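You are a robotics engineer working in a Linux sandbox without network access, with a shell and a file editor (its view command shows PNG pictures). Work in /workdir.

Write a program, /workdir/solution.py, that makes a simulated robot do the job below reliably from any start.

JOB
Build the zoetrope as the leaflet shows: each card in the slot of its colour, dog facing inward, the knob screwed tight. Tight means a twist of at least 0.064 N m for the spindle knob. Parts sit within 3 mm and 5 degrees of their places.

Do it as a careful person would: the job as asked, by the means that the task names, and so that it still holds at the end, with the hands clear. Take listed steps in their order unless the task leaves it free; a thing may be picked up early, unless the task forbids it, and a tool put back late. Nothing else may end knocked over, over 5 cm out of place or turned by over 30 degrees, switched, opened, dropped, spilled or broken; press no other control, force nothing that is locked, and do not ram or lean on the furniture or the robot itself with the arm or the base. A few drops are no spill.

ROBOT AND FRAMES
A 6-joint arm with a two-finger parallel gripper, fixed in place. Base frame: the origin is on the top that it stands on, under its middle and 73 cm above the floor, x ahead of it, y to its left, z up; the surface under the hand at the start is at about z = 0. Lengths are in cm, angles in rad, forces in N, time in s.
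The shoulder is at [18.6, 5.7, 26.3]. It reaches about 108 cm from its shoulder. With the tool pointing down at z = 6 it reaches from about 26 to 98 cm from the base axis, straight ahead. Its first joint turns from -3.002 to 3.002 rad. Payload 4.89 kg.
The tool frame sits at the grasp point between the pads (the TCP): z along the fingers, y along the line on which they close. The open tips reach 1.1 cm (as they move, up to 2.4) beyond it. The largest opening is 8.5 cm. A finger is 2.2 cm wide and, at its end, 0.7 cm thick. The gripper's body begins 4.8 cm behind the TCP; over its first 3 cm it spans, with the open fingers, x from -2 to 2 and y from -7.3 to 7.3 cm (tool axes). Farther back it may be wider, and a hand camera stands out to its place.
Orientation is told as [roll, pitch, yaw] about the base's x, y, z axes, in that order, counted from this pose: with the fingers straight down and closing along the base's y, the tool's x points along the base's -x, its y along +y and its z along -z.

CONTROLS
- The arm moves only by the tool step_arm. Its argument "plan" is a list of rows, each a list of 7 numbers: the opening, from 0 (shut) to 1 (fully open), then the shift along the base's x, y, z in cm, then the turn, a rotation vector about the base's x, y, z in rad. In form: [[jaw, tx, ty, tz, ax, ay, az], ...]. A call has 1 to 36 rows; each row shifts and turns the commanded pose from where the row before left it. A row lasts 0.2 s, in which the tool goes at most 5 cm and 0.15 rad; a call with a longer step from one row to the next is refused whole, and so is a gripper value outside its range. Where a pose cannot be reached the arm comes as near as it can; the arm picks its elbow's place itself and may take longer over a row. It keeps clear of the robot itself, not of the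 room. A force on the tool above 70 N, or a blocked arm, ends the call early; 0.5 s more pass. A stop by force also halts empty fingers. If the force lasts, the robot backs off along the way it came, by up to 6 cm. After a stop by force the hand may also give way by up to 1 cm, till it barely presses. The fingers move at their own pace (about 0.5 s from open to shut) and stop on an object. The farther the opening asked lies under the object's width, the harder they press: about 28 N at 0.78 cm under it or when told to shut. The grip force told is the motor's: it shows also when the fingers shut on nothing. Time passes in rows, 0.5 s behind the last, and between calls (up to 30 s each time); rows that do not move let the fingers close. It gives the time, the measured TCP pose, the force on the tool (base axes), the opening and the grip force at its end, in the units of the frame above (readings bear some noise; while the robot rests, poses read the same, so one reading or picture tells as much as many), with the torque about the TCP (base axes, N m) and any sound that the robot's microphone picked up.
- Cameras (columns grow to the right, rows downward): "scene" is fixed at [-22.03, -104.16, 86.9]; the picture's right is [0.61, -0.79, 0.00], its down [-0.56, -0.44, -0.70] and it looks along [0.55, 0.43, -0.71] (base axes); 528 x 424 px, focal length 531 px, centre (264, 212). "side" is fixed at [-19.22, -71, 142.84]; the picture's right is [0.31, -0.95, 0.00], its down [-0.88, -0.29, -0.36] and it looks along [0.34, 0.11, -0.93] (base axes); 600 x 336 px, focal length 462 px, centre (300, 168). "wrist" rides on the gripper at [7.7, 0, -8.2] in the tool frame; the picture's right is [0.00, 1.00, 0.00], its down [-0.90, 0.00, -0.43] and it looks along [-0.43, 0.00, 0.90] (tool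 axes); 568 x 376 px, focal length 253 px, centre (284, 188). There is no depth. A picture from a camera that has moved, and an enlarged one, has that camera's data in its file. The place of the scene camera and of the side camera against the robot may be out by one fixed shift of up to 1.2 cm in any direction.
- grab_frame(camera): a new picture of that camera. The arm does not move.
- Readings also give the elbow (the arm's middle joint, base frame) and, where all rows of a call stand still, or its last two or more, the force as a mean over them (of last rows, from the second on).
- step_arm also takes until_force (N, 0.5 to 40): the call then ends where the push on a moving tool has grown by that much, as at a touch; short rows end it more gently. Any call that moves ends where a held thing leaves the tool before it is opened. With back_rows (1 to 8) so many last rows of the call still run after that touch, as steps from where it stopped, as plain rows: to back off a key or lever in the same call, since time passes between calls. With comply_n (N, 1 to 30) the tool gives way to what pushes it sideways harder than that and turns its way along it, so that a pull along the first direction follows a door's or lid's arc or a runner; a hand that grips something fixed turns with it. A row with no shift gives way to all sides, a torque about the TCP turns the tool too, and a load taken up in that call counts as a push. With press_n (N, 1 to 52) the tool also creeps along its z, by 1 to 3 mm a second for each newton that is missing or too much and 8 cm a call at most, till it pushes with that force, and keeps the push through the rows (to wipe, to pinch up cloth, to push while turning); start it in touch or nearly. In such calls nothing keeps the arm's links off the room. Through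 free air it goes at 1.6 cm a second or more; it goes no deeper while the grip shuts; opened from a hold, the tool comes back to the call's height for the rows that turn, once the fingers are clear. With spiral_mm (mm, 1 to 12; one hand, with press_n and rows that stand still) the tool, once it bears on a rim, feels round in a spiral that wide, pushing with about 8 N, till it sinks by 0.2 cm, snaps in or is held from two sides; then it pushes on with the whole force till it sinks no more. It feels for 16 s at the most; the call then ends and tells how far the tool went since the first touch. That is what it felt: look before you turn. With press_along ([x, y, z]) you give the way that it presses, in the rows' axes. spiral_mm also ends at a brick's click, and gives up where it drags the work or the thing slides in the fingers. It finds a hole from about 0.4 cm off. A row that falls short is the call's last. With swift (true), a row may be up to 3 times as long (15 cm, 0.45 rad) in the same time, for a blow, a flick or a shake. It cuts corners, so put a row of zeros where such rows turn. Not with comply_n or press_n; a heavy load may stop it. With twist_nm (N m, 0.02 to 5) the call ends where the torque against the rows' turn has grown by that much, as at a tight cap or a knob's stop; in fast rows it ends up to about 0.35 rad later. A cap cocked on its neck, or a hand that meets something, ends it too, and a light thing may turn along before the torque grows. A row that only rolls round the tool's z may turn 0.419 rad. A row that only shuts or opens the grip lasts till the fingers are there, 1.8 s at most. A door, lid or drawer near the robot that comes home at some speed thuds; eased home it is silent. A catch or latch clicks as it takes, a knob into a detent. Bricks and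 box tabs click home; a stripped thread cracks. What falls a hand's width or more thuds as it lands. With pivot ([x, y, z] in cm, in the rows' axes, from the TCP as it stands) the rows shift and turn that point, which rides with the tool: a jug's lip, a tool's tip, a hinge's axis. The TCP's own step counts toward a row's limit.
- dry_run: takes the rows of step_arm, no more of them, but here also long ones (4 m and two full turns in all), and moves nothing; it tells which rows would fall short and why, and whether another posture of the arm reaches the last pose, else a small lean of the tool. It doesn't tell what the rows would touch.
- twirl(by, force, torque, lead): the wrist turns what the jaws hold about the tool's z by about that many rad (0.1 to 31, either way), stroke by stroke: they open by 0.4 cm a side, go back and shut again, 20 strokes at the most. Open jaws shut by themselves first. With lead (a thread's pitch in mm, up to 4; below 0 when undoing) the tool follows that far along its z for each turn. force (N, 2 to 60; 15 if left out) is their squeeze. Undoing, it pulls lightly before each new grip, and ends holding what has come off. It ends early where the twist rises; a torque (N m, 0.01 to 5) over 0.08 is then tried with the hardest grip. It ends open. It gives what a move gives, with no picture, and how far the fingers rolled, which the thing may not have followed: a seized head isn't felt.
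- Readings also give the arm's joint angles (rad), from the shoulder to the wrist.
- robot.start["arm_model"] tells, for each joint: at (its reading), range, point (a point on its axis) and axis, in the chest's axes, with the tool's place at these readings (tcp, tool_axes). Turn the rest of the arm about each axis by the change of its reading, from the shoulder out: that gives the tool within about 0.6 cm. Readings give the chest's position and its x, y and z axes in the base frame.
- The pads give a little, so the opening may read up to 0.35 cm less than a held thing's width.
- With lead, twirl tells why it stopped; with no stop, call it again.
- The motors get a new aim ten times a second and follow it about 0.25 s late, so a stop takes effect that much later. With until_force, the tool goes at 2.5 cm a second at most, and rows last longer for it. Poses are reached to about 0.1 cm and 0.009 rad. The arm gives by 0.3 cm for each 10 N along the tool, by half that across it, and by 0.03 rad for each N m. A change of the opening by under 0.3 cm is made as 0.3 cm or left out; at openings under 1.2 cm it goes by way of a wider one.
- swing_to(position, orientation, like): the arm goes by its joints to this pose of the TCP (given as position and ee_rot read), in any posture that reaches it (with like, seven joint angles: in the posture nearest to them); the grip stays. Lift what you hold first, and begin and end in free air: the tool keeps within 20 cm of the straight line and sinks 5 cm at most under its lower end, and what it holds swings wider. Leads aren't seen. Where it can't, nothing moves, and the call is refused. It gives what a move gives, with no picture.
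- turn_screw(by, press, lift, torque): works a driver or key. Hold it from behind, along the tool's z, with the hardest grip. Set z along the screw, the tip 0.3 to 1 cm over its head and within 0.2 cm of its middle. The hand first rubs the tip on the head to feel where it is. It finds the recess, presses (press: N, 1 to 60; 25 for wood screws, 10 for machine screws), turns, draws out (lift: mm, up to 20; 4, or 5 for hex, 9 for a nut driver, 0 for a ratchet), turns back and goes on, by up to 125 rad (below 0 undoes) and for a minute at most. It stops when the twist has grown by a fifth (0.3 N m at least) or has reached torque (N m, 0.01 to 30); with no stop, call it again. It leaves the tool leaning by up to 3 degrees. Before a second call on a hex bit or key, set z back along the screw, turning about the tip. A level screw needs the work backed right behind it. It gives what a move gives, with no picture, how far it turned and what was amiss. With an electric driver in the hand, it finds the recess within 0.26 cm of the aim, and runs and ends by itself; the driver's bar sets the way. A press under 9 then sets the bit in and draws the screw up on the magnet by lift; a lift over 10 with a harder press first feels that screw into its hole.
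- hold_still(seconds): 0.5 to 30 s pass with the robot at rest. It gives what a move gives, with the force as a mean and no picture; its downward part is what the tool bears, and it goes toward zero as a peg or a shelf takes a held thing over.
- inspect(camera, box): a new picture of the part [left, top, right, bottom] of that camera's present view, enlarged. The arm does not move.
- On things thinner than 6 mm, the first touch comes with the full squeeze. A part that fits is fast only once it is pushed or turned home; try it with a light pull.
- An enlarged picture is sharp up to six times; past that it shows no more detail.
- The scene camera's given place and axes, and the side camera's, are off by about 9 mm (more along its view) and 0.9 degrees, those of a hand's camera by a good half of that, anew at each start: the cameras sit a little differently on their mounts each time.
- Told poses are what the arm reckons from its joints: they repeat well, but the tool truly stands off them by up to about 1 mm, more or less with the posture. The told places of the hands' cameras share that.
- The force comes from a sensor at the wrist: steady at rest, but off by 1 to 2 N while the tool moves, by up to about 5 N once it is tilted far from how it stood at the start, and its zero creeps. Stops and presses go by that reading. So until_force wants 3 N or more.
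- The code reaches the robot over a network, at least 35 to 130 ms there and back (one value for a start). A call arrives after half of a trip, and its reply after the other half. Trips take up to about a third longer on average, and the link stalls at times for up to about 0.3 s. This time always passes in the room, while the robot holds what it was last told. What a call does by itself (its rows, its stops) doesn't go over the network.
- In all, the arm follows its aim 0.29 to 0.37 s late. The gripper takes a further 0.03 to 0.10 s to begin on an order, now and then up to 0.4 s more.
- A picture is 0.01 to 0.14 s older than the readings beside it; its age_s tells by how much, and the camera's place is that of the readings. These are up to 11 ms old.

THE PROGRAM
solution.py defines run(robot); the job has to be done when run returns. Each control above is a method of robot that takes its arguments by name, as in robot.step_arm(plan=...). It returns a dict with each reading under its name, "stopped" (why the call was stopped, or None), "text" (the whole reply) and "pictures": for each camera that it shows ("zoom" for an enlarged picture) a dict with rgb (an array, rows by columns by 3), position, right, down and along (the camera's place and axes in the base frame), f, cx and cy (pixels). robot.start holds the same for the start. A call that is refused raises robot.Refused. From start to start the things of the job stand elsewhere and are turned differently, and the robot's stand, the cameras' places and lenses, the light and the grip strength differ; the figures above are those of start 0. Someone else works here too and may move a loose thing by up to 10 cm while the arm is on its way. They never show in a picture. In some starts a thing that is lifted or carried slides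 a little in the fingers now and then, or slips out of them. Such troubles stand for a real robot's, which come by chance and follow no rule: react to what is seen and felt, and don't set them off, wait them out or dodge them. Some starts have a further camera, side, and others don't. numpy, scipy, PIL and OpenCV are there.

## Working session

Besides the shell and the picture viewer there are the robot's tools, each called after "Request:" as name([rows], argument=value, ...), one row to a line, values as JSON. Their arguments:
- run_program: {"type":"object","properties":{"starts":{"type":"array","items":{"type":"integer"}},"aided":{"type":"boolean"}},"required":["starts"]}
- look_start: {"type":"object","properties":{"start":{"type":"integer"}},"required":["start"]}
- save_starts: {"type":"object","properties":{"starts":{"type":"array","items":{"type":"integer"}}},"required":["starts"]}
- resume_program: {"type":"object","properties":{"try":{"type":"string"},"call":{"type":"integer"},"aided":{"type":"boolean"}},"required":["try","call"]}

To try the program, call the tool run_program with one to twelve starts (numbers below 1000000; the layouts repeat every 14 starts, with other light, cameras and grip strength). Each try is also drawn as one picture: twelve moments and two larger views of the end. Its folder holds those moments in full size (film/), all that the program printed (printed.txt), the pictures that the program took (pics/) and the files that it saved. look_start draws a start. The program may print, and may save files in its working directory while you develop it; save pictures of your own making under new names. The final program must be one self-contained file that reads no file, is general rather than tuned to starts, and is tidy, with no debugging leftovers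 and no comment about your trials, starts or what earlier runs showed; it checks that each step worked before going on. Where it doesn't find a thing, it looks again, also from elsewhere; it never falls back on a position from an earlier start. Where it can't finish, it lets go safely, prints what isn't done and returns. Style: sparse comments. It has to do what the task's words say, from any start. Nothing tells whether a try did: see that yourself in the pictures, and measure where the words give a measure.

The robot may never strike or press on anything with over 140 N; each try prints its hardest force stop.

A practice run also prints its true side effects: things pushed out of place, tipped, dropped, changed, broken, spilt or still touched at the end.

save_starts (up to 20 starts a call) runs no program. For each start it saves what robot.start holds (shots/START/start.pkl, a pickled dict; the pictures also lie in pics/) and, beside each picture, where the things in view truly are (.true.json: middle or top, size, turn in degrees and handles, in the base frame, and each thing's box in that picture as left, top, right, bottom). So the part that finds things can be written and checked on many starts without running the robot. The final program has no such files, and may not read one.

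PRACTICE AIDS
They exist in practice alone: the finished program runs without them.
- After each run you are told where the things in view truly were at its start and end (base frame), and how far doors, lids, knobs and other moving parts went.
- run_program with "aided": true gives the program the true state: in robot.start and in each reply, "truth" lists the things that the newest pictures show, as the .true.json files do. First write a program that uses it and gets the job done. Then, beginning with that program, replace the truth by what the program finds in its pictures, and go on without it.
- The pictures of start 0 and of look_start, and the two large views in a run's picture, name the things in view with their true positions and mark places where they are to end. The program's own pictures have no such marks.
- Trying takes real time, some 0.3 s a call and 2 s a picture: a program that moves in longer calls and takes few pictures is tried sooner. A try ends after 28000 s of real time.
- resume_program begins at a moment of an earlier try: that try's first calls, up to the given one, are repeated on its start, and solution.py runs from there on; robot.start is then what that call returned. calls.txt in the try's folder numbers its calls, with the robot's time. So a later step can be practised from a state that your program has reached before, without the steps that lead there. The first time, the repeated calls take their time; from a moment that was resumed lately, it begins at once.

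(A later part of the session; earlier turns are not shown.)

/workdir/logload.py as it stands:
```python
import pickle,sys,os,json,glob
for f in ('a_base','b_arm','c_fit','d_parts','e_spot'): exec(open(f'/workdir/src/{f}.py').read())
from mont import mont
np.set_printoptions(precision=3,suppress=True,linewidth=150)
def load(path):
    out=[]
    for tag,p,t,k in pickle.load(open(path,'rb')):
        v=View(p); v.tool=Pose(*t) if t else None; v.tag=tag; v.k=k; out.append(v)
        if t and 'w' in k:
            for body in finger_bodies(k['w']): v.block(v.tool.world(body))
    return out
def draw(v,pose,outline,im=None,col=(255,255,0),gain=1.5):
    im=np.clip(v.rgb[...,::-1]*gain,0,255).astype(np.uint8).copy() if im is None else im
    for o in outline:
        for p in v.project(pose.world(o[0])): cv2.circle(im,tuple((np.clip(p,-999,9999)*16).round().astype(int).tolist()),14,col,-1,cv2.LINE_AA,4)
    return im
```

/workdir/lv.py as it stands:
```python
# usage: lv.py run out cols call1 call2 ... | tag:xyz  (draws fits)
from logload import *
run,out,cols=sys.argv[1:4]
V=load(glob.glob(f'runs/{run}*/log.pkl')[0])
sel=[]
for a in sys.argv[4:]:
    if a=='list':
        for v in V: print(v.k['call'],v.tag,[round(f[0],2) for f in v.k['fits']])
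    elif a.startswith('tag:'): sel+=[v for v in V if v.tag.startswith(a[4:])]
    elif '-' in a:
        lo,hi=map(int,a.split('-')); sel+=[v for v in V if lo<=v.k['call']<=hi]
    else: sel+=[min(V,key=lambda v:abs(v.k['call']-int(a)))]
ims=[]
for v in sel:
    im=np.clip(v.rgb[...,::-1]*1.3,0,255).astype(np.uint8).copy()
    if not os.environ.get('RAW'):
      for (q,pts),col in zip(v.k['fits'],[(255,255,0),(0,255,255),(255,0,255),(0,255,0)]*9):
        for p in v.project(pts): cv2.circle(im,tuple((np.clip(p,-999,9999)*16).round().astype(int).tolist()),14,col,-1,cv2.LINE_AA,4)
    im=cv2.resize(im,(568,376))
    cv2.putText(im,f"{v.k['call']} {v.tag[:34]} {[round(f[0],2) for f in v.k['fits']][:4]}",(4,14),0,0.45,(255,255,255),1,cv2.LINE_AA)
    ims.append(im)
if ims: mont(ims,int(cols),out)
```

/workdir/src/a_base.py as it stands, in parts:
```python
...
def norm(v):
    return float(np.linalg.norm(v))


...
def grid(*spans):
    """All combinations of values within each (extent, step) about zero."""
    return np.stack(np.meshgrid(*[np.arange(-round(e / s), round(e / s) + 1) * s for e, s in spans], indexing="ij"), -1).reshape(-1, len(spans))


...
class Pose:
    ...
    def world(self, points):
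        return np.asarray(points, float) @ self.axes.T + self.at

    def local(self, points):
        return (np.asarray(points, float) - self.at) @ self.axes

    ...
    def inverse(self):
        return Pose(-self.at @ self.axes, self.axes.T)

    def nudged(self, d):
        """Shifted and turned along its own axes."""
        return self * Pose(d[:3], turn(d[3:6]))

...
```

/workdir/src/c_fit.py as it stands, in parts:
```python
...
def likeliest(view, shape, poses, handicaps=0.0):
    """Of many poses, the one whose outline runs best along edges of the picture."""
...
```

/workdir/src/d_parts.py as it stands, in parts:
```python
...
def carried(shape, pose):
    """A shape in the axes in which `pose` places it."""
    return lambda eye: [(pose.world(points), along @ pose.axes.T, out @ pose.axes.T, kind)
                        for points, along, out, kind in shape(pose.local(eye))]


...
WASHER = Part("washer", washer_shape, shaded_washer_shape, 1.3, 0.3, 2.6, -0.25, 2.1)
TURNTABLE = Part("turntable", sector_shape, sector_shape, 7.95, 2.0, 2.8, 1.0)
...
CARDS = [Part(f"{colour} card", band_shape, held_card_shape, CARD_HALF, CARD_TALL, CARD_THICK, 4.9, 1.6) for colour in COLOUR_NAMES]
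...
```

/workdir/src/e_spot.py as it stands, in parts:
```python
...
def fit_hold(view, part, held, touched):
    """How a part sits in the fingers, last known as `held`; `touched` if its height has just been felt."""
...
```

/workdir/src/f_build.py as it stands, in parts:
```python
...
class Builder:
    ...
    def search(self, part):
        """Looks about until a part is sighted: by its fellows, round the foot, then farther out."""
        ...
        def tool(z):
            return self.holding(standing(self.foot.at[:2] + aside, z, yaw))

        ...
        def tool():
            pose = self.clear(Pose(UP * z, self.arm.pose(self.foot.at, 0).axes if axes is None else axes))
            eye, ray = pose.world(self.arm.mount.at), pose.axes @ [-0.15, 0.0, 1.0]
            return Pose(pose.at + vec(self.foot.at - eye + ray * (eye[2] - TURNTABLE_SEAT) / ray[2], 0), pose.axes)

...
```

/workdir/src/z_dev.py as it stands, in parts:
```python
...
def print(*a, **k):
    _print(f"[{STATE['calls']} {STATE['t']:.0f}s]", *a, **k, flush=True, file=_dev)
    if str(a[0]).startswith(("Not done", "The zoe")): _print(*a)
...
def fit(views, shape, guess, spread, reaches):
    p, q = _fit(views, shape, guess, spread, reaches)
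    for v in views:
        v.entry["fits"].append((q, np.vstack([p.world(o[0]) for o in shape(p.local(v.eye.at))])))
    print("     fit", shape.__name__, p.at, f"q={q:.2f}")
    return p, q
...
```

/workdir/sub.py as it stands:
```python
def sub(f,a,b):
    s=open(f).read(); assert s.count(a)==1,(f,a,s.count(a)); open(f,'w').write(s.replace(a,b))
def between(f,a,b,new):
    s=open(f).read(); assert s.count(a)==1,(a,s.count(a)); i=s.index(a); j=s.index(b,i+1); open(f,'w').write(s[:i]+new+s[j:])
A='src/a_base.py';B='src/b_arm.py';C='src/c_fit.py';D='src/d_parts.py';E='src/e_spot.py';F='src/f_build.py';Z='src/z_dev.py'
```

View /tmp/a.png

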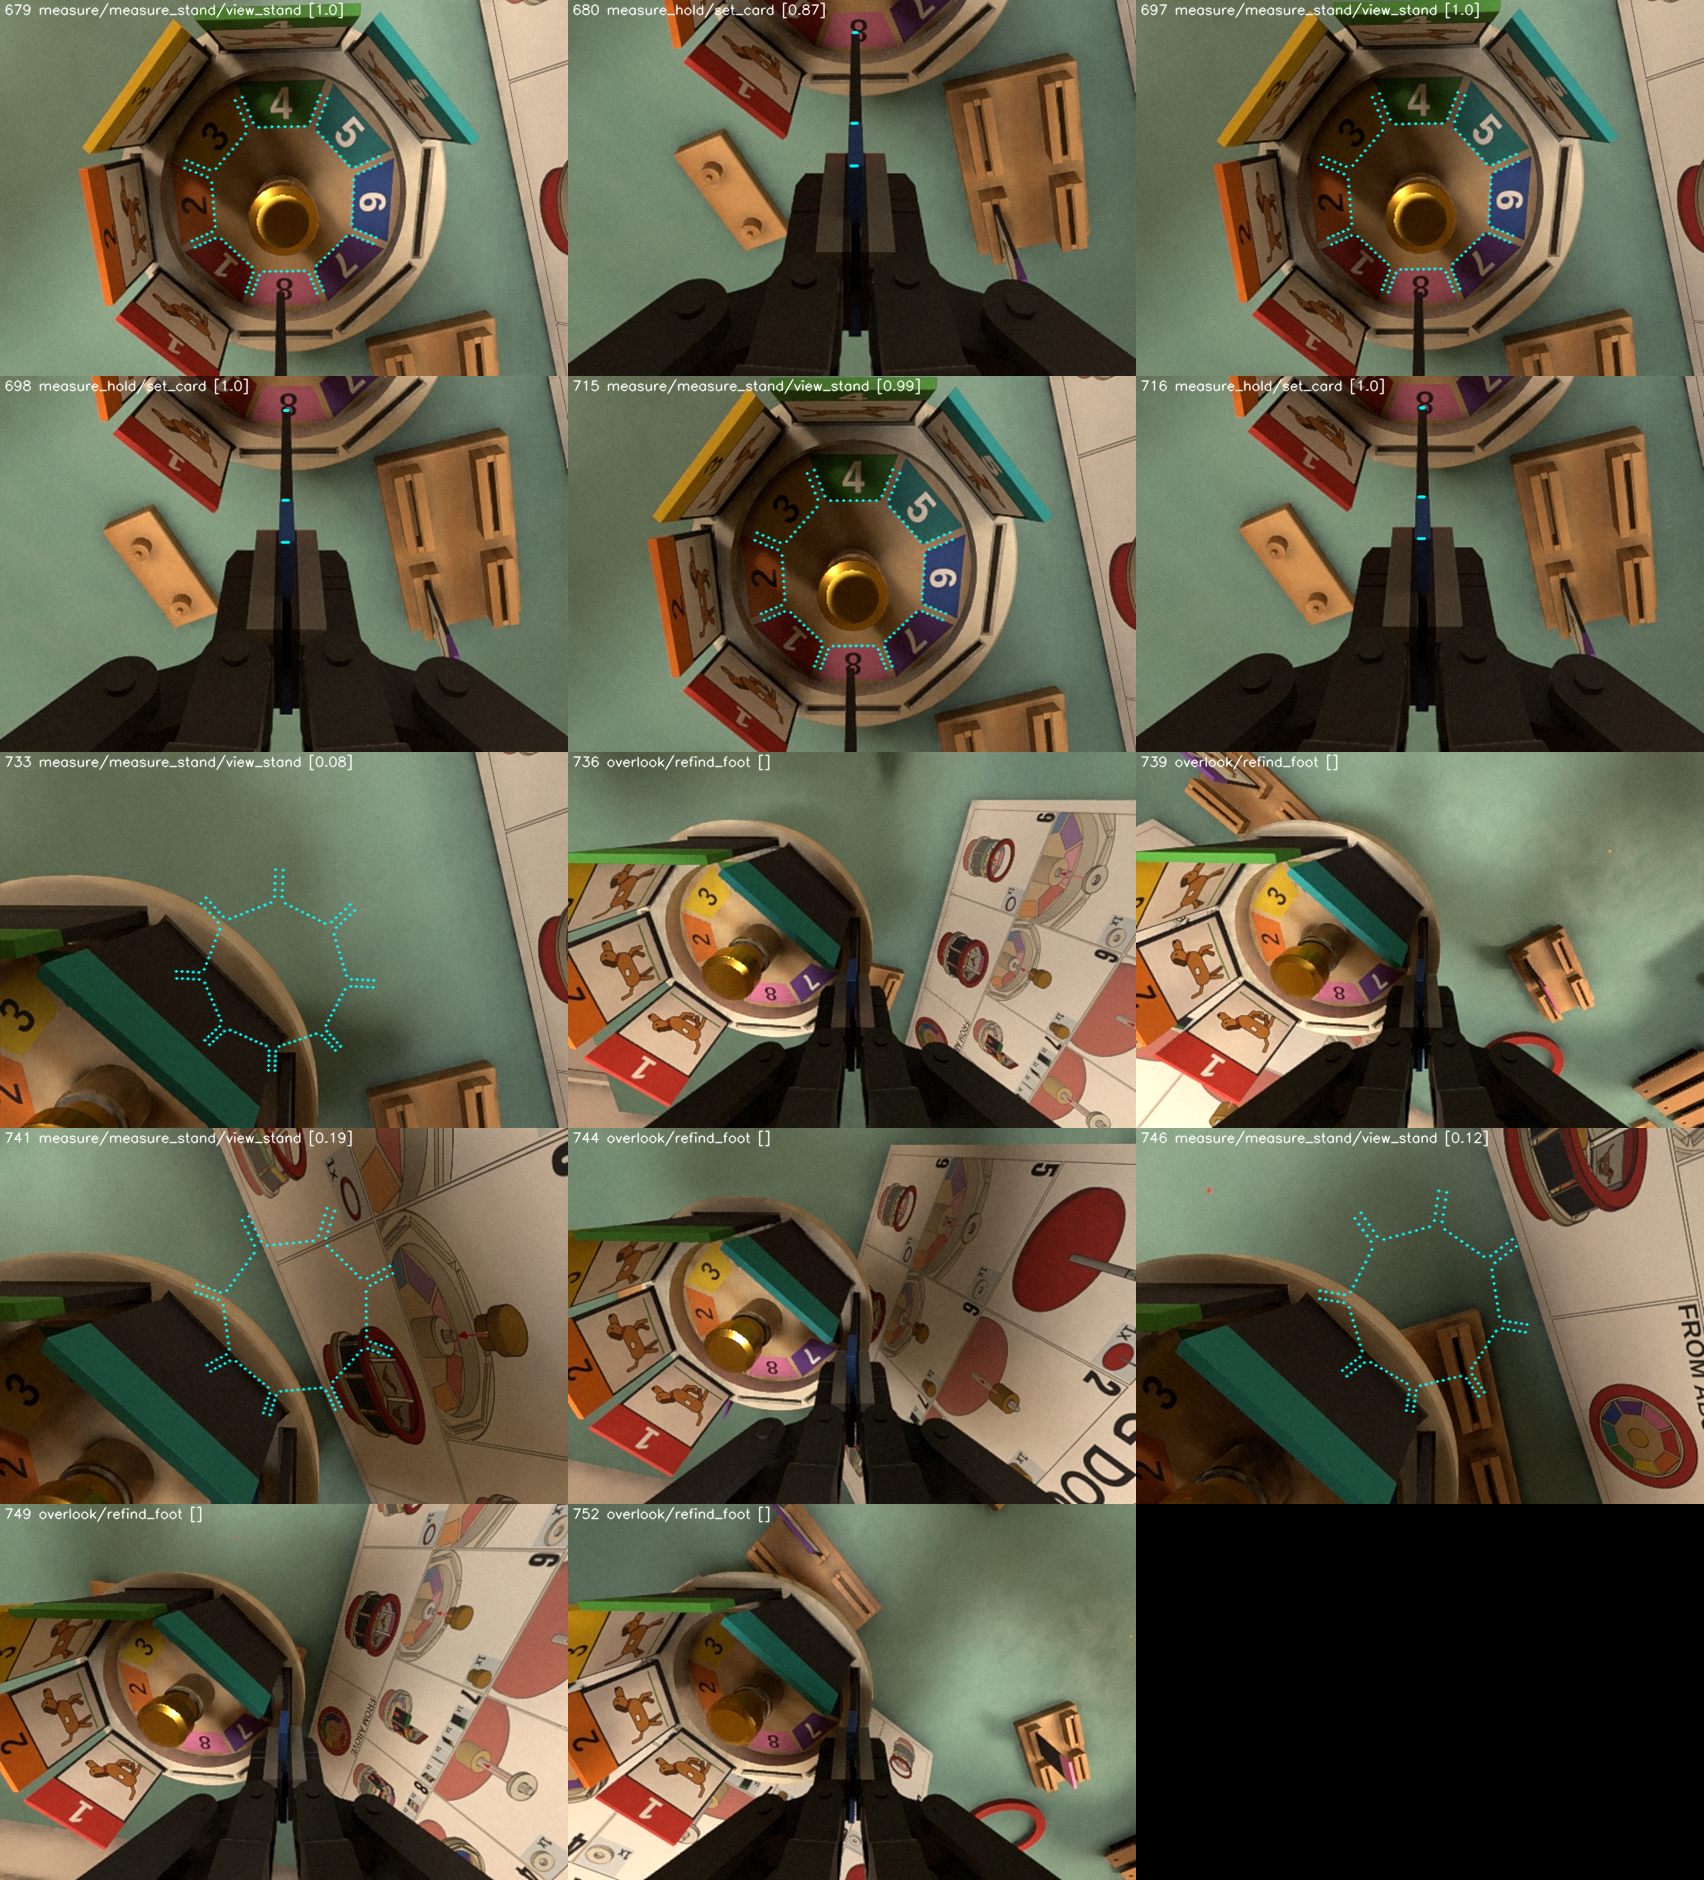

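```bash
cd /workdir && awk '/set_card 7/{c++} c==1' runs/024_start41/dev.txt | cut -c1-200 | head -40; echo; grep -B14 -A12 "stopped 2.7" runs/024_start28/dev.txt | cut -c1-200; echo; grep -B10 -A16 "met something" runs/024_start28/dev.txt | cut -c1-200;  python lv.py 024_start41 /tmp/a.png 3 730-775
```

```text
[711 898s]  > set_card 7
[714 900s]    located pink card [63.48 -6.8   1.6 ] 130
[722 906s]      fit <lambda> [63.54 -6.74  8.45] q=0.95
[722 906s]      fit <lambda> [63.54 -6.74  8.45] q=0.95
[722 906s]      fit <lambda> [63.54 -6.74  8.46] q=0.94
[726 911s]  > take pink card [63.54 -6.74  1.65] [63.54 -6.74  8.96]
[738 928s]      fit sector_shape [ 63.98 -29.38   4.19] q=0.07
[738 928s]  > refind_foot
[743 934s]      fit sector_shape [ 64.29 -40.27   4.15] q=0.99
[744 934s]      fit <lambda> [ 63.87 -45.09  19.77] q=0.33
[744 934s]      hold change [ 0.   -0.   -0.26] [ 0. -0. -0.] w 0.29
[744 934s]      truth picture card [ 0.04  0.55 -2.22] tilt 9 mine 0.2
[748 941s]    ! ['stopped in row 14: the force on the tool changed by as much as was ask'] [71.07, -40.39, 14.92] F [1.6, -1.7, 1.4] w 0.32
[748 941s]      lower 6.8 False 7.83 [ 1.6 -1.7  1.4]
[748 941s]   the pink card stopped 3.1 cm above its seat
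[751 944s]      fit sector_shape [ 64.29 -40.29   4.17] q=0.99
[752 944s]      fit <lambda> [ 64.38 -44.3   21.15] q=0.00
[752 944s] Trouble with the pink card: the pink card is not to be made out in the fingers
[752 944s]  > recover
[762 964s]    ! ['stopped in row 11: the force on the tool changed by as much as was ask'] [63.57, -6.79, 11.9] F [1.1, -0.2, 1.7] w 0.29
[762 964s]      lower 1.35 False 2.91 [ 1.1 -0.2  1.7]
[770 972s]      fit sector_shape [ 64.3  -40.29   4.17] q=1.00
[771 972s]      fit band_shape [ 71.09 -40.29   4.77] q=0.00
[771 972s]    card check 7 [0. 0. 0.] 0.0 5
[773 973s]      fit sector_shape [ 64.31 -40.29   4.17] q=1.00
[774 973s]      fit band_shape [ 71.1  -40.29   4.77] q=0.00
[774 973s]    card check 7 [0. 0. 0.] 0.0 5

[490 715s]  > set_card 3
[493 717s]    located green card [ 44.54 -76.79   1.6 ] 90
[495 717s]    lift 0.17500076293945277
[503 725s]      fit <lambda> [ 44.54 -76.76   8.48] q=0.98
[503 725s]      fit <lambda> [ 44.54 -76.76   8.48] q=0.98
[503 725s]      fit <lambda> [ 44.54 -76.75   8.49] q=0.98
[507 729s]  > take green card [ 44.53 -76.76   1.68] [ 44.53 -76.76   9.  ]
[513 739s]    lift 2.9546299613596236
[517 745s]      fit sector_shape [ 30.39 -55.42   4.17] q=0.99
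[518 745s]      fit <lambda> [ 27.13 -58.43  19.22] q=0.33
[518 745s]      hold change [-0.    0.    0.34] [-0.  0. -0.] w 0.29
[518 745s]      truth picture card [ 0.04  0.01 -1.71] tilt 0 mine 0.1
[525 757s]    ! ['stopped in row 15: the force on the tool changed by as much as was ask'] [35.83, -59.54, 15.12] F [1.3, 0.5, 0.4] w 0.29
[525 757s]      lower 6.8 False 7.47 [1.3 0.5 0.4]
[525 757s]   the green card stopped 2.7 cm above its seat
[528 760s]      fit sector_shape [ 30.41 -55.35   4.18] q=0.99
[529 760s]      fit <lambda> [ 27.33 -58.12  21.47] q=1.00
[529 760s]      hold change [-0.  0.  0.] [ 0.   -0.36  0.  ] w 0.29
[529 760s]      truth picture card [ 0.06  0.01 -0.18] tilt 0 mine 0.4
[536 771s]      lower 6.8 True 6.77 [ 0.4  0.4 -0.1]
[541 782s]    ! ['stopped in row 25: the force on the tool changed by as much as was ask'] [35.78, -59.6, 13.88] F [0.7, 0.4, 1.7] w 0.29
[541 782s]      lower 4.28 False 4.69 [0.7 0.4 1.7]
[545 786s]      fit sector_shape [ 30.4  -55.36   4.15] q=0.99
[546 786s]      fit band_shape [ 35.83 -59.42   4.76] q=0.64
[546 786s]    card check 3 [0.06 0.01 0.01] 0.64 3
[546 786s]  > set_card 4
[549 789s]    located teal card [ 34.6  -30.46   1.6 ] 91

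[113 158s]      lower 3.2 False 3.77 [0.5 0.  1.3]
[118 163s]      fit foot_shape [ 30.46 -55.35   0.  ] q=0.71
[119 163s]      fit washer_shape [ 30.5  -55.37   3.8 ] q=0.80
[119 163s]    threaded washer True
[119 163s]  > thread turntable 4.1
[125 166s]    located turntable [ 37.27 -92.99   0.  ] 99
[144 166s]    grip (array([ 36.7 , -92.4 ,   3.58]), -2.56, array([ 0.25, -0.26]))
[147 174s]      fit sector_shape [ 37.38 -93.04   0.07] q=1.00
[147 174s]  > take turntable [ 37.38 -93.04   0.07] [ 36.81 -92.45   3.58]
[150 180s]    ! ['stopped in row 9: the force on the tool changed by as much as was aske'] [36.8, -92.5, 4.11] F [-0.4, 1.7, 2.3] w 5.04
[150 180s] Trouble with the turntable: the fingers met something on the way to the turntable
[150 180s]  > recover
[156 191s]      fit foot_shape [ 30.48 -55.33   0.  ] q=0.96
[157 191s]      fit sector_shape [ 30.11 -56.12   4.1 ] q=0.10
[159 195s]      fit foot_shape [ 30.44 -55.39   0.  ] q=1.00
[160 195s]      fit sector_shape [ 31.38 -55.97   4.1 ] q=0.15
[160 195s]    threaded turntable False
[160 195s]  > thread turntable 4.1
[166 200s]    located turntable [ 29.67 -91.79   0.  ] 99
[179 200s]    grip (array([ 29.32, -91.36,   3.54]), -2.56, array([ 0.15, -0.19]))
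[182 207s]      fit sector_shape [ 29.73 -91.85   0.03] q=1.00
[182 207s]  > take turntable [ 29.73 -91.85   0.03] [ 29.38 -91.42   3.54]
[195 227s]      fit <lambda> [ 30.23 -55.11  11.45] q=1.00
[195 227s]      hold change [-0.24 -0.01  0.46] [ 2.38  0.16 -9.64] w 2.6
[195 227s]      truth slotted turntable [-0.04  0.11 -0.04] tilt 0 mine 0.2
[208 245s]      lower 7.4 True 7.44 [-0.4  0.9 -0.7]
[209 247s]      lower 4.6 True 4.54 [ 0.1  1.1 -0.4]
```

View /tmp/a.png

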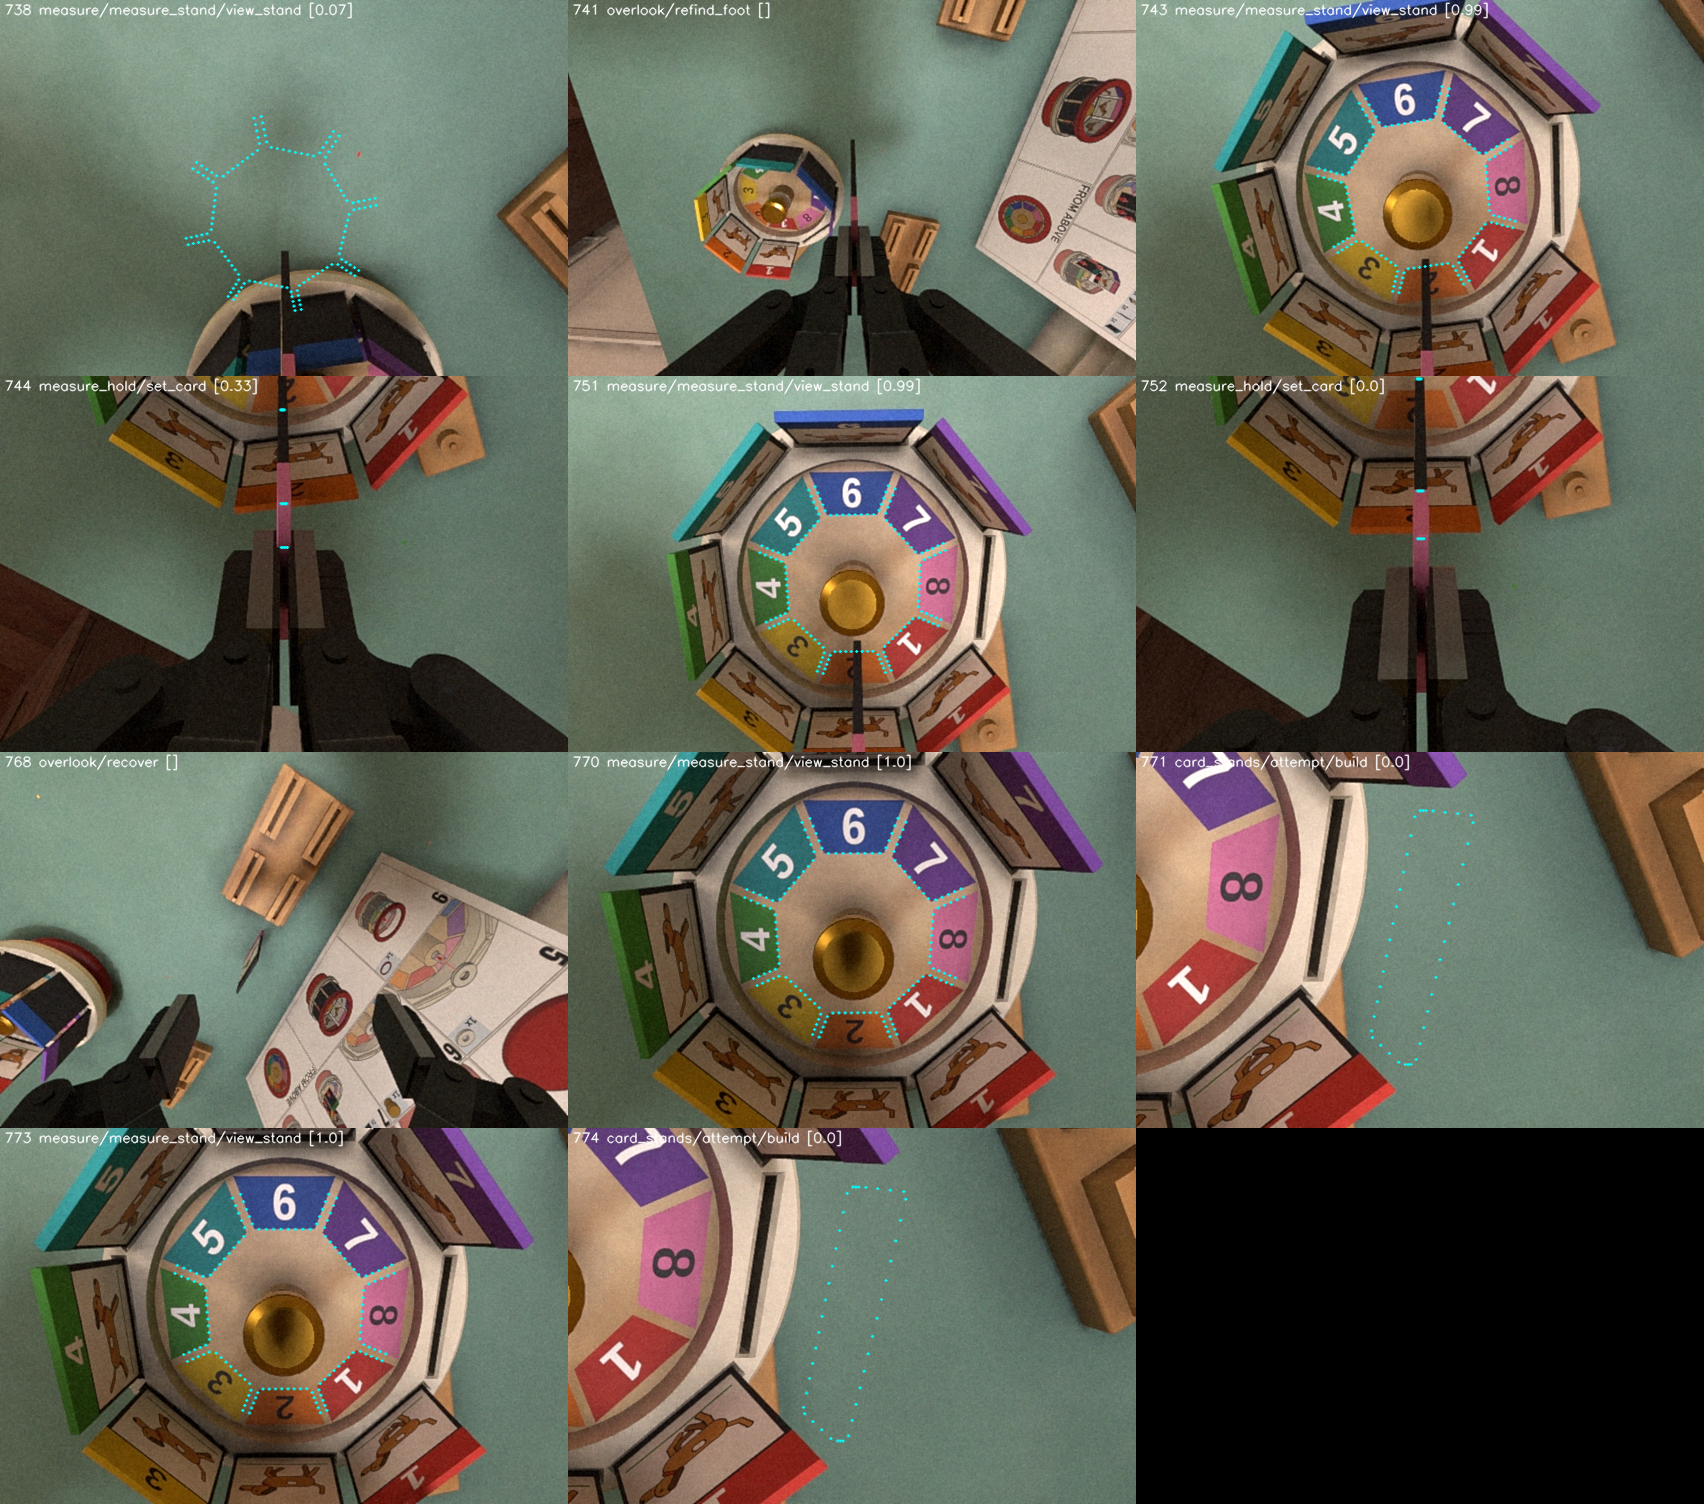

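```bash
cd /workdir && cat > t_sl.py <<'E'
import glob,re,sys,numpy as np
for f in sorted(sum([glob.glob(f'runs/{r}*/dev.txt') for r in sys.argv[1:]],[])):
    L=open(f).read().split('\n'); out=[]; part=None; first=False
    for i,l in enumerate(L):
        m=re.search(r'> take ([a-z ]+) \[',l)
        if m: part=m.group(1); first=True
        if 'left the tool' in l: out.append(f"{part}:OUT@{re.findall(r'[-0-9.]+',l.split('] [')[-1].split('F')[0])}")
        if 'hold change' in l and 'truth' in L[i+1]:
            ch=np.array(re.search(r'change \[(.*?)\]',l).group(1).split(),float); e=np.array(re.search(r'\[([^\[]*?)\] tilt',L[i+1]).group(1).split(),float)
            s=ch[2]-e[2]
            if first and abs(s)>0.3: out.append(f"{part}:{s:.1f}(err {e[2]:.1f})")
            first=False
    print(f[5:17],*out)
E
python t_sl.py 017 018 019 024; grep -A8 "set_card 0" runs/024_start40/dev.txt | cut -c1-160; grep -B12 -A8 "did not get to" runs/024_start37/dev.txt | cut -c1-200
```

```text
019_start10/ turntable:OUT@['36.46', '-88.84', '14.37'] turntable:0.7(err -0.1) yellow card:OUT@['34.58', '-23.79', '18.91']
019_start11/
019_start12/ green card:1.4(err -0.1) purple card:0.7(err -0.1) pink card:0.5(err -0.1)
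019_start13/
019_start6/d
019_start7/d
019_start8/d
019_start9/d
024_start28/ turntable:0.5(err -0.0) green card:2.0(err -1.7) purple card:0.5(err 0.0) pink card:0.6(err 0.0)
024_start29/
024_start30/
024_start31/
024_start33/
024_start34/
024_start37/ ring:0.5(err 0.1)
024_start39/
024_start40/ green card:0.6(err 0.0)
024_start41/ yellow card:0.7(err -0.1) pink card:2.0(err -2.2)
[311 478s]  > set_card 0
[315 482s]    located red card [ 44.03 -14.42   1.6 ] 166
[323 488s]      fit <lambda> [ 44.09 -14.44   8.5 ] q=0.96
[323 488s]      fit <lambda> [ 44.09 -14.44   8.5 ] q=0.96
[323 488s]      fit <lambda> [ 44.09 -14.43   8.51] q=0.96
[327 493s]  > take red card [ 44.08 -14.44   1.7 ] [ 44.09 -14.44   9.02]
[334 506s]      fit sector_shape [ 50.82 -31.33   4.17] q=1.00
[335 506s]      fit <lambda> [ 52.16 -27.65  19.58] q=0.67
[335 506s]      hold change [-0.   -0.    0.06] [0. 0. 0.] w 0.28
--
[355 542s]  > set_card 0
[361 551s]      fit <lambda> [ 45.21 -28.1   12.17] q=0.38
[361 551s]      fit <lambda> [ 44.85 -27.33  12.16] q=0.29
[361 551s]      fit <lambda> [ 45.01 -27.9   12.29] q=0.27
[361 551s]  > search red card
[379 566s]  > survey
[437 640s] Trouble with the red card: the red card is nowhere to be seen
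[437 640s]  > recover
[442 648s]      fit sector_shape [ 50.85 -31.33   4.14] q=1.00
--
[446 654s]  > set_card 0
[451 661s]      fit <lambda> [ 45.56 -27.67  12.14] q=0.31
[451 661s]      fit <lambda> [ 44.82 -27.36  12.17] q=0.27
[451 661s]      fit <lambda> [ 45.04 -28.05  12.14] q=0.33
[451 661s]  > search red card
[472 682s]  > survey
[530 756s] Trouble with the red card: the red card is nowhere to be seen
[530 756s]  > recover
[535 763s]      fit sector_shape [ 50.85 -31.34   4.16] q=1.00
[604 926s]    ! ['stopped in row 11: the force on the tool changed by as much as was ask'] [16.5, -56.74, 13.09] F [0.0, 0.1, 0.4] w 0.29
[604 926s]      lower 4.19 False 6.04 [0.  0.1 0.4]
[604 926s]   the yellow card stopped 1.3 cm above its seat
[607 929s]      fit sector_shape [ 18.73 -50.29   4.1 ] q=1.00
[608 929s]      fit <lambda> [ 11.01 -48.37  19.31] q=1.00
[608 929s]      hold change [-1.12 -0.   -0.31] [  0.  -10.1   0. ] w 0.29
[608 929s]      truth picture card [ 0.35 -0.14  0.03] tilt 0 mine 10.0
[615 941s]      lower 6.8 True 6.73 [-0.2  0.5 -0.6]
[622 952s]    ! ['stopped in row 16: the force on the tool changed by as much as was ask'] [16.4, -56.72, 12.61] F [0.0, 0.4, 0.6] w 0.29
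[622 952s]      lower 4.2 False 5.47 [0.  0.4 0.6]
[622 952s]   the yellow card stopped 0.8 cm above its seat
[624 955s]    ! ['out of reach, approached as far as the arm can: row 5 (row 5: the arm '] [9.51, -49.58, 20.46] F [0.2, 0.5, -0.9] w 0.29
[624 955s] Trouble with the yellow card: the arm did not get to [  7.6 -47.6  20.5] (out of reach)
[624 955s]  > recover
[634 975s]    ! ['stopped in row 9: the force on the tool changed by as much as was aske'] [29.44, -25.12, 10.38] F [-0.4, -0.3, 0.2] w 0.29
[634 975s]      lower 2.06 False 3.74 [-0.4 -0.3  0.2]
[640 981s]    NOTE after yellow card | picture card [29.4, -26.2, 6.1] 17
[642 984s]      fit sector_shape [ 18.71 -50.25   4.12] q=1.00
[643 984s]      fit band_shape [ 17.2  -56.87   4.72] q=0.00
[643 984s]    card check 2 [0. 0. 0.] 0.0 5
[645 990s]      fit sector_shape [ 18.7 -50.3   4.1] q=1.00
```

```bash
cd /workdir && awk '/set_card 0/{c++} c>=1' runs/024_start40/dev.txt | sed -n 10,24p | cut -c1-200;  python lv.py 024_start40 /tmp/a.png 3 348-361 536-545; python lv.py 024_start37 /tmp/b.png 3 575-610;  awk '/set_card 2/{c++} c==2' runs/024_start37/dev.txt | head -16 | cut -c1-200
```

```text
[335 506s]      truth picture card [-0.06 -0.09 -0.07] tilt 0 mine 0.3
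[342 517s]      lower 6.8 True 6.81 [0.  0.4 1. ]
[346 526s]    ! ['stopped in row 26: the force on the tool changed by as much as was ask'] [44.77, -28.15, 11.92] F [-0.3, -0.3, 2.4] w 0.28
[346 526s]      lower 4.27 False 4.55 [-0.3 -0.3  2.4]
[351 536s]      fit sector_shape [ 50.83 -31.33   4.16] q=1.00
[352 536s]      fit band_shape [ 44.85 -28.28   4.73] q=0.50
[352 536s]    card check 0 [-0.02  0.08 -0.03] 0.5 0
[354 542s]      fit sector_shape [ 50.84 -31.35   4.14] q=1.00
[355 542s]      fit band_shape [ 44.87 -28.31   4.7 ] q=0.50
[355 542s]    card check 0 [-0.02  0.09 -0.04] 0.5 0
[355 542s]  > set_card 0
[361 551s]      fit <lambda> [ 45.21 -28.1   12.17] q=0.38
[361 551s]      fit <lambda> [ 44.85 -27.33  12.16] q=0.29
[361 551s]      fit <lambda> [ 45.01 -27.9   12.29] q=0.27
[361 551s]  > search red card
[557 862s]  > set_card 2
[562 870s]      fit <lambda> [ 16.82 -56.19  12.17] q=0.36
[562 870s]      fit <lambda> [ 16.62 -56.79  12.12] q=0.18
[562 870s]      fit <lambda> [ 17.19 -56.51  11.51] q=0.31
[565 873s]    located yellow card [ 29.44 -24.59   1.6 ] 93
[573 880s]      fit <lambda> [ 29.41 -24.59   8.42] q=0.44
[573 880s]      fit <lambda> [ 29.61 -24.62   8.41] q=0.33
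[573 880s]      fit <lambda> [ 29.51 -24.33   8.91] q=0.83
[577 884s]  > take yellow card [ 29.39 -26.15   2.36] [ 29.45 -24.84   9.5 ]
[589 904s]      fit sector_shape [ 18.7  -50.31   4.09] q=1.00
[590 904s]      fit <lambda> [ 11.12 -48.37  19.34] q=0.73
[590 904s]      hold change [ 0.01  0.   -0.04] [-0.  0.  0.] w 0.29
[590 904s]      truth picture card [-0.05  0.04 -0.18] tilt 1 mine 0.5
[597 916s]      lower 6.8 True 6.83 [-0.3  0.2 -0.9]
[604 926s]    ! ['stopped in row 11: the force on the tool changed by as much as was ask'] [16.5, -56.74, 13.09] F [0.0, 0.1, 0.4] w 0.29
[604 926s]      lower 4.19 False 6.04 [0.  0.1 0.4]
```

View /tmp/a.png

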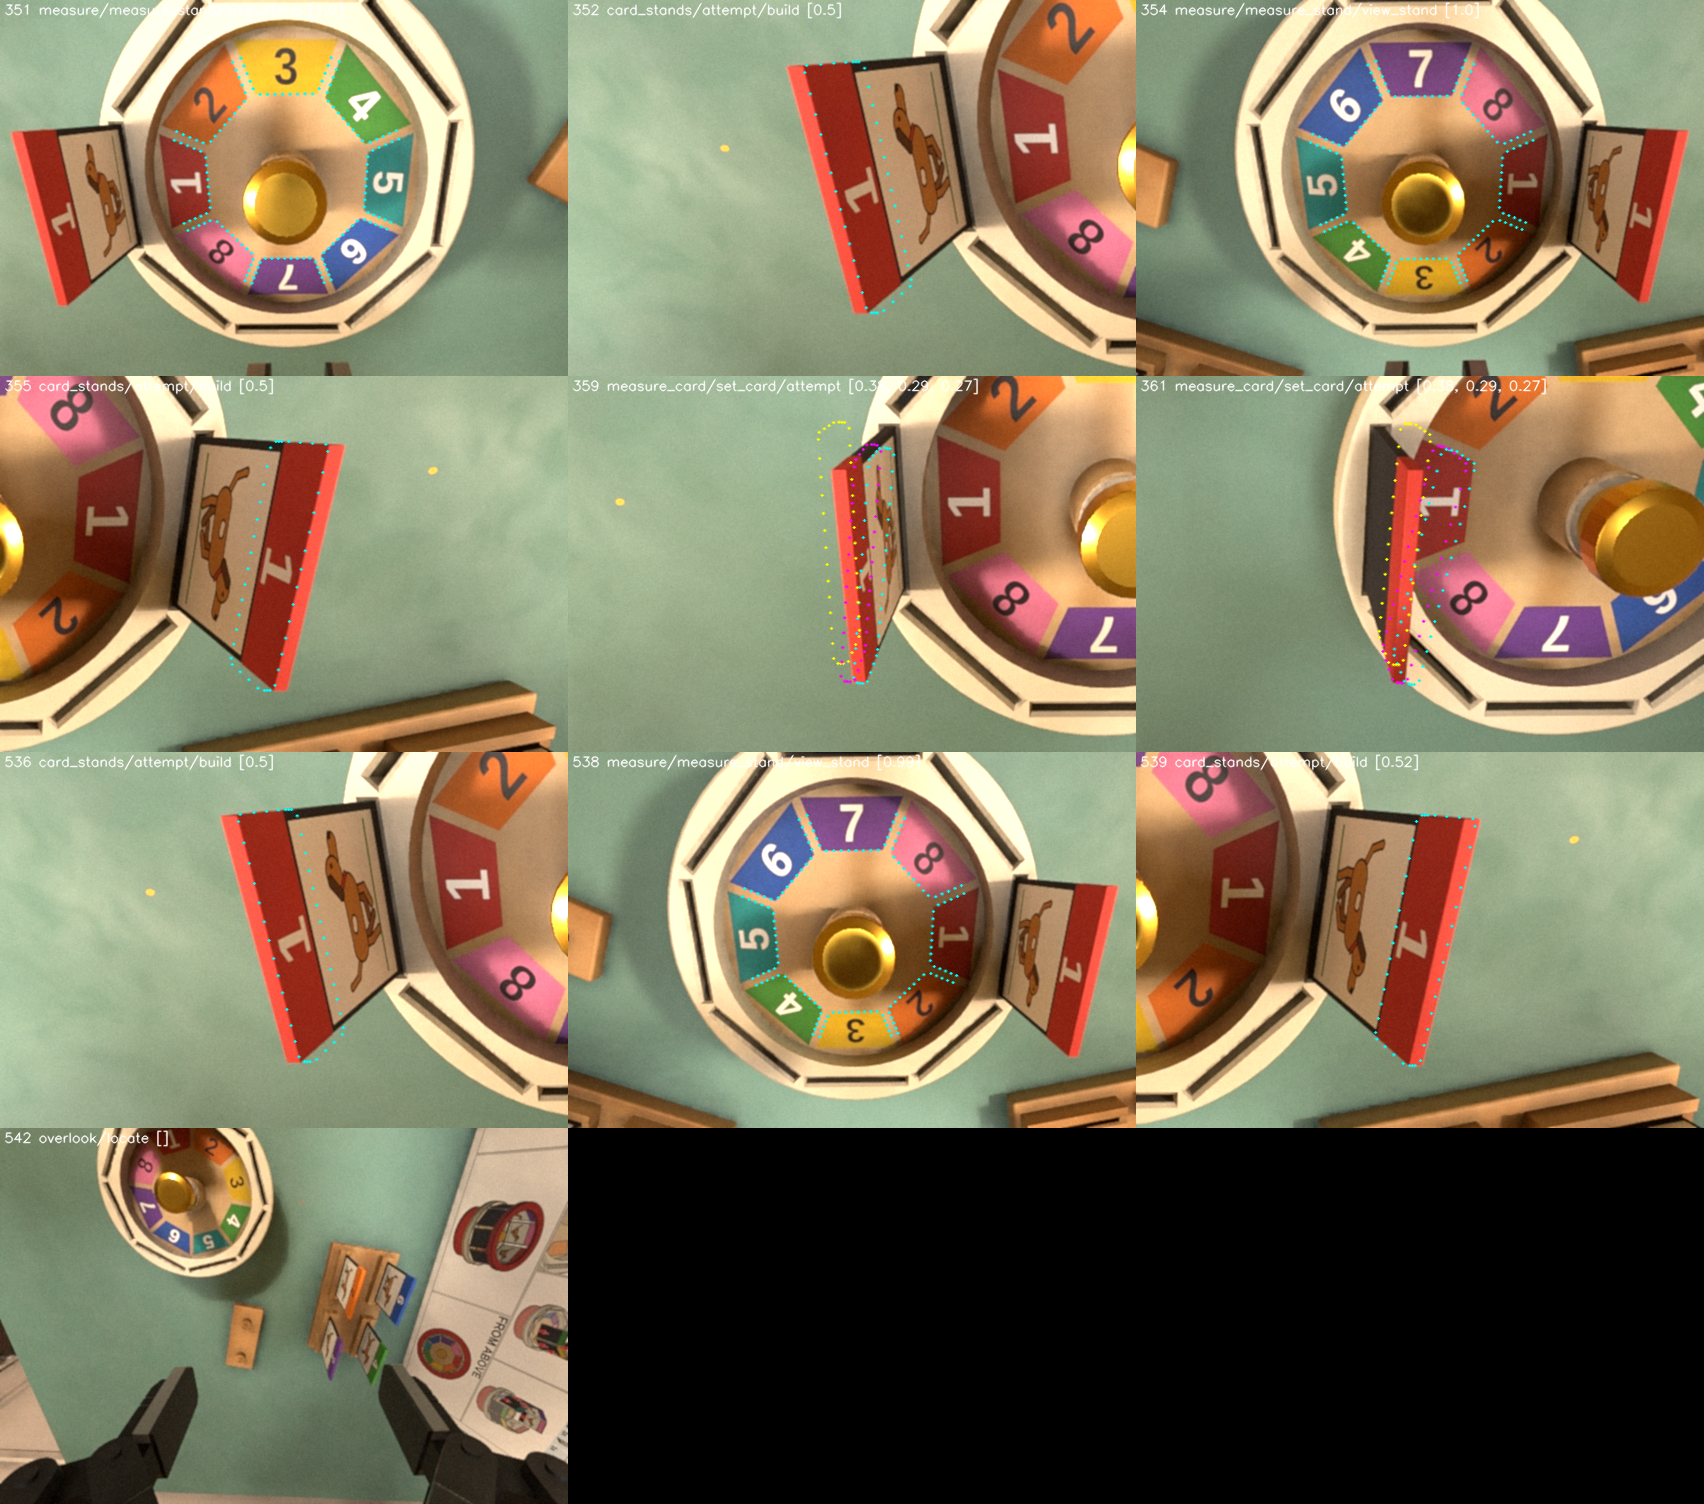

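```bash
cd /workdir && python - <<'E'
from sub import *
between(E,'def fit_hold(view','def hand_points','''def fit_hold(view, part, held, touched):
    """How a part sits in the fingers, last known as `held`; `touched` if its height has just been felt."""
    pads, pose = view.tool * Pose([0.0, 0.0, 1.6]), view.tool * held
    if part is TURNTABLE:
        pose = likeliest(view, part.shape, [pose.nudged([0, 0, z, 0, 0, a]) for z, a in grid((1.2, 0.15), (0.34, 0.02))])
    inside = pads.inverse() * pose
    shape, reaches, least = carried(part.held_shape, inside), (0.12, 0.08, 0.05), 0.4
    if part is WASHER:
        searches, least = [(grid((0.8, 0.05), (0, 1), (0, 1)), (0.2, 0.1, 0.003, 0, 0.001, 0))], 0.6
    elif part in CARDS:
        view.cover[:] = 0
        fallen = (grid((1.6, 0.03)) + 1.1) * (-pads.axes[2] * [1, 0, 1])[[0, 2, 1]], (0.001, 0, 0.1, 0, 0, 0)
        shifted = grid((0.5, 0.03), (0, 1), (0, 1)), (0.1, 0, 0.02, 0, 0, 0)
        tipped = grid((1.0, 0.04), (0, 1), (0.2, 0.01)), (0.1, 0, 0.02, 0, 0.02, 0)
        searches, least = [shifted, fallen, tipped] if touched else [fallen], 0.5
    elif part.radius < 5:
        searches = [(grid((0.6, 0.06), (1.3, 0.06), (0.18, 0.06)), (0.2, 0.1, 0.2, 0, 0.1, 0))]
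    else:
        searches = [(grid((0.6, 0.06), (1.0, 0.1), (0.18, 0.03)), (0.3, 0.3, 0.3, 0.1, 0.1, 0.1 if part is TURNTABLE else 0))]
        reaches = (0.3, 0.15, 0.08)
    for slides, spread in searches:
        guess = likeliest(view, shape, [pads.nudged([x, 0, z, 0, pitch, 0]) for x, z, pitch in slides], np.abs(slides) @ [0.1, 0.04, 0.3])
        pose, quality = fit([view], shape, guess, spread, reaches)
        if quality > least:
            return view.tool.inverse() * pose * inside
    return None


''')
E
cat > t_hold3.py <<'E'
from logload import *
bad=0;n=0;Q=[];ER=[]
for f in sorted(sum([glob.glob(f'runs/{r}*/log.pkl') for r in sys.argv[1:]],[])):
    V=load(f); first=True
    for v in V:
        if v.tag.startswith('measure_card'): first=True
        if 'held' not in v.k or 'card' not in v.k['part']: continue
        g=fit_hold.__globals__; of=g['fit']; got=[]
        g['fit']=lambda *a:(got.append(of(*a)),got[-1])[1]
        r=fit_hold(v,CARDS[0],Pose(*v.k['held0']),not first); g['fit']=of
        T=[t for t in v.k['truth'] if t['name']=='picture card']; t=min(T,key=lambda t:norm(t['centre']-v.tool.at))
        e=(r.world([0,0,3.9])-v.tool.local(t['centre'])) if r else np.ones(3)*np.nan
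        n+=1; Q.append(got[-1][1])
        if not r or abs(e[0])>0.15 or abs(e[2])>0.3 or got[-1][1]<0.6: print(f[5:16],v.k['call'],v.k['part'],first,[round(x[1],2) for x in got],e,t['tilt'])
        else: ER.append([*e,first])
        first=False
ER=np.array(ER)
print(n,np.percentile(Q,[2,10,50]))
for k in (1,0): print(k,ER[ER[:,3]==k].mean(0),ER[ER[:,3]==k].std(0))
E
python t_hold3.py 019 024
```

```text
019_start10 521 green card True [0.4] [nan nan nan] 0
019_start12 354 red card True [0.33] [nan nan nan] 1
019_start7/ 414 yellow card True [0.0] [nan nan nan] 0
024_start29 813 purple card False [0.67] [ 0.293 -0.088 -0.186] 3
024_start29 849 purple card False [0.67] [ 0.181 -0.058 -0.16 ] 1
024_start31 646 pink card False [0.67] [ 0.377  0.087 -0.511] 0
024_start31 679 pink card False [0.67] [ 0.246  0.088 -0.064] 1
024_start34 379 red card False [0.33, 0.67] [ 0.307  0.005 -0.076] 3
024_start37 455 yellow card False [0.67] [ 0.188 -0.059 -0.1  ] 1
024_start37 469 yellow card False [0.67] [ 0.193 -0.008 -0.178] 1
024_start37 478 yellow card False [0.67] [ 0.268 -0.005 -0.126] 1
024_start37 488 yellow card False [0.67] [ 0.2   -0.062 -0.121] 1
024_start40 827 purple card True [0.33] [nan nan nan] 0
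024_start40 845 purple card False [0.67] [-0.062 -0.064  1.694] 0
024_start40 859 purple card False [1.0] [-0.777 -0.013  1.567] 4
024_start40 874 purple card False [0.67] [-0.759 -0.074  1.643] 3
024_start40 887 purple card False [0.67] [-0.507 -0.057  1.627] 7
024_start40 905 purple card False [0.0, 0.33, 0.67] [-0.411 -0.041  1.596] 7
024_start40 944 purple card True [0.67] [ 0.266  0.025 -0.115] 4
024_start40 958 purple card False [0.67] [ 0.277  0.048 -0.197] 4
024_start41 744 pink card True [0.0] [nan nan nan] 9
179 [0.371 0.667 1.   ]
1 [-0.     0.006 -0.019  1.   ] [0.053 0.044 0.078 0.   ]
0 [ 0.025  0.002 -0.071  0.   ] [0.058 0.041 0.078 0.   ]
```

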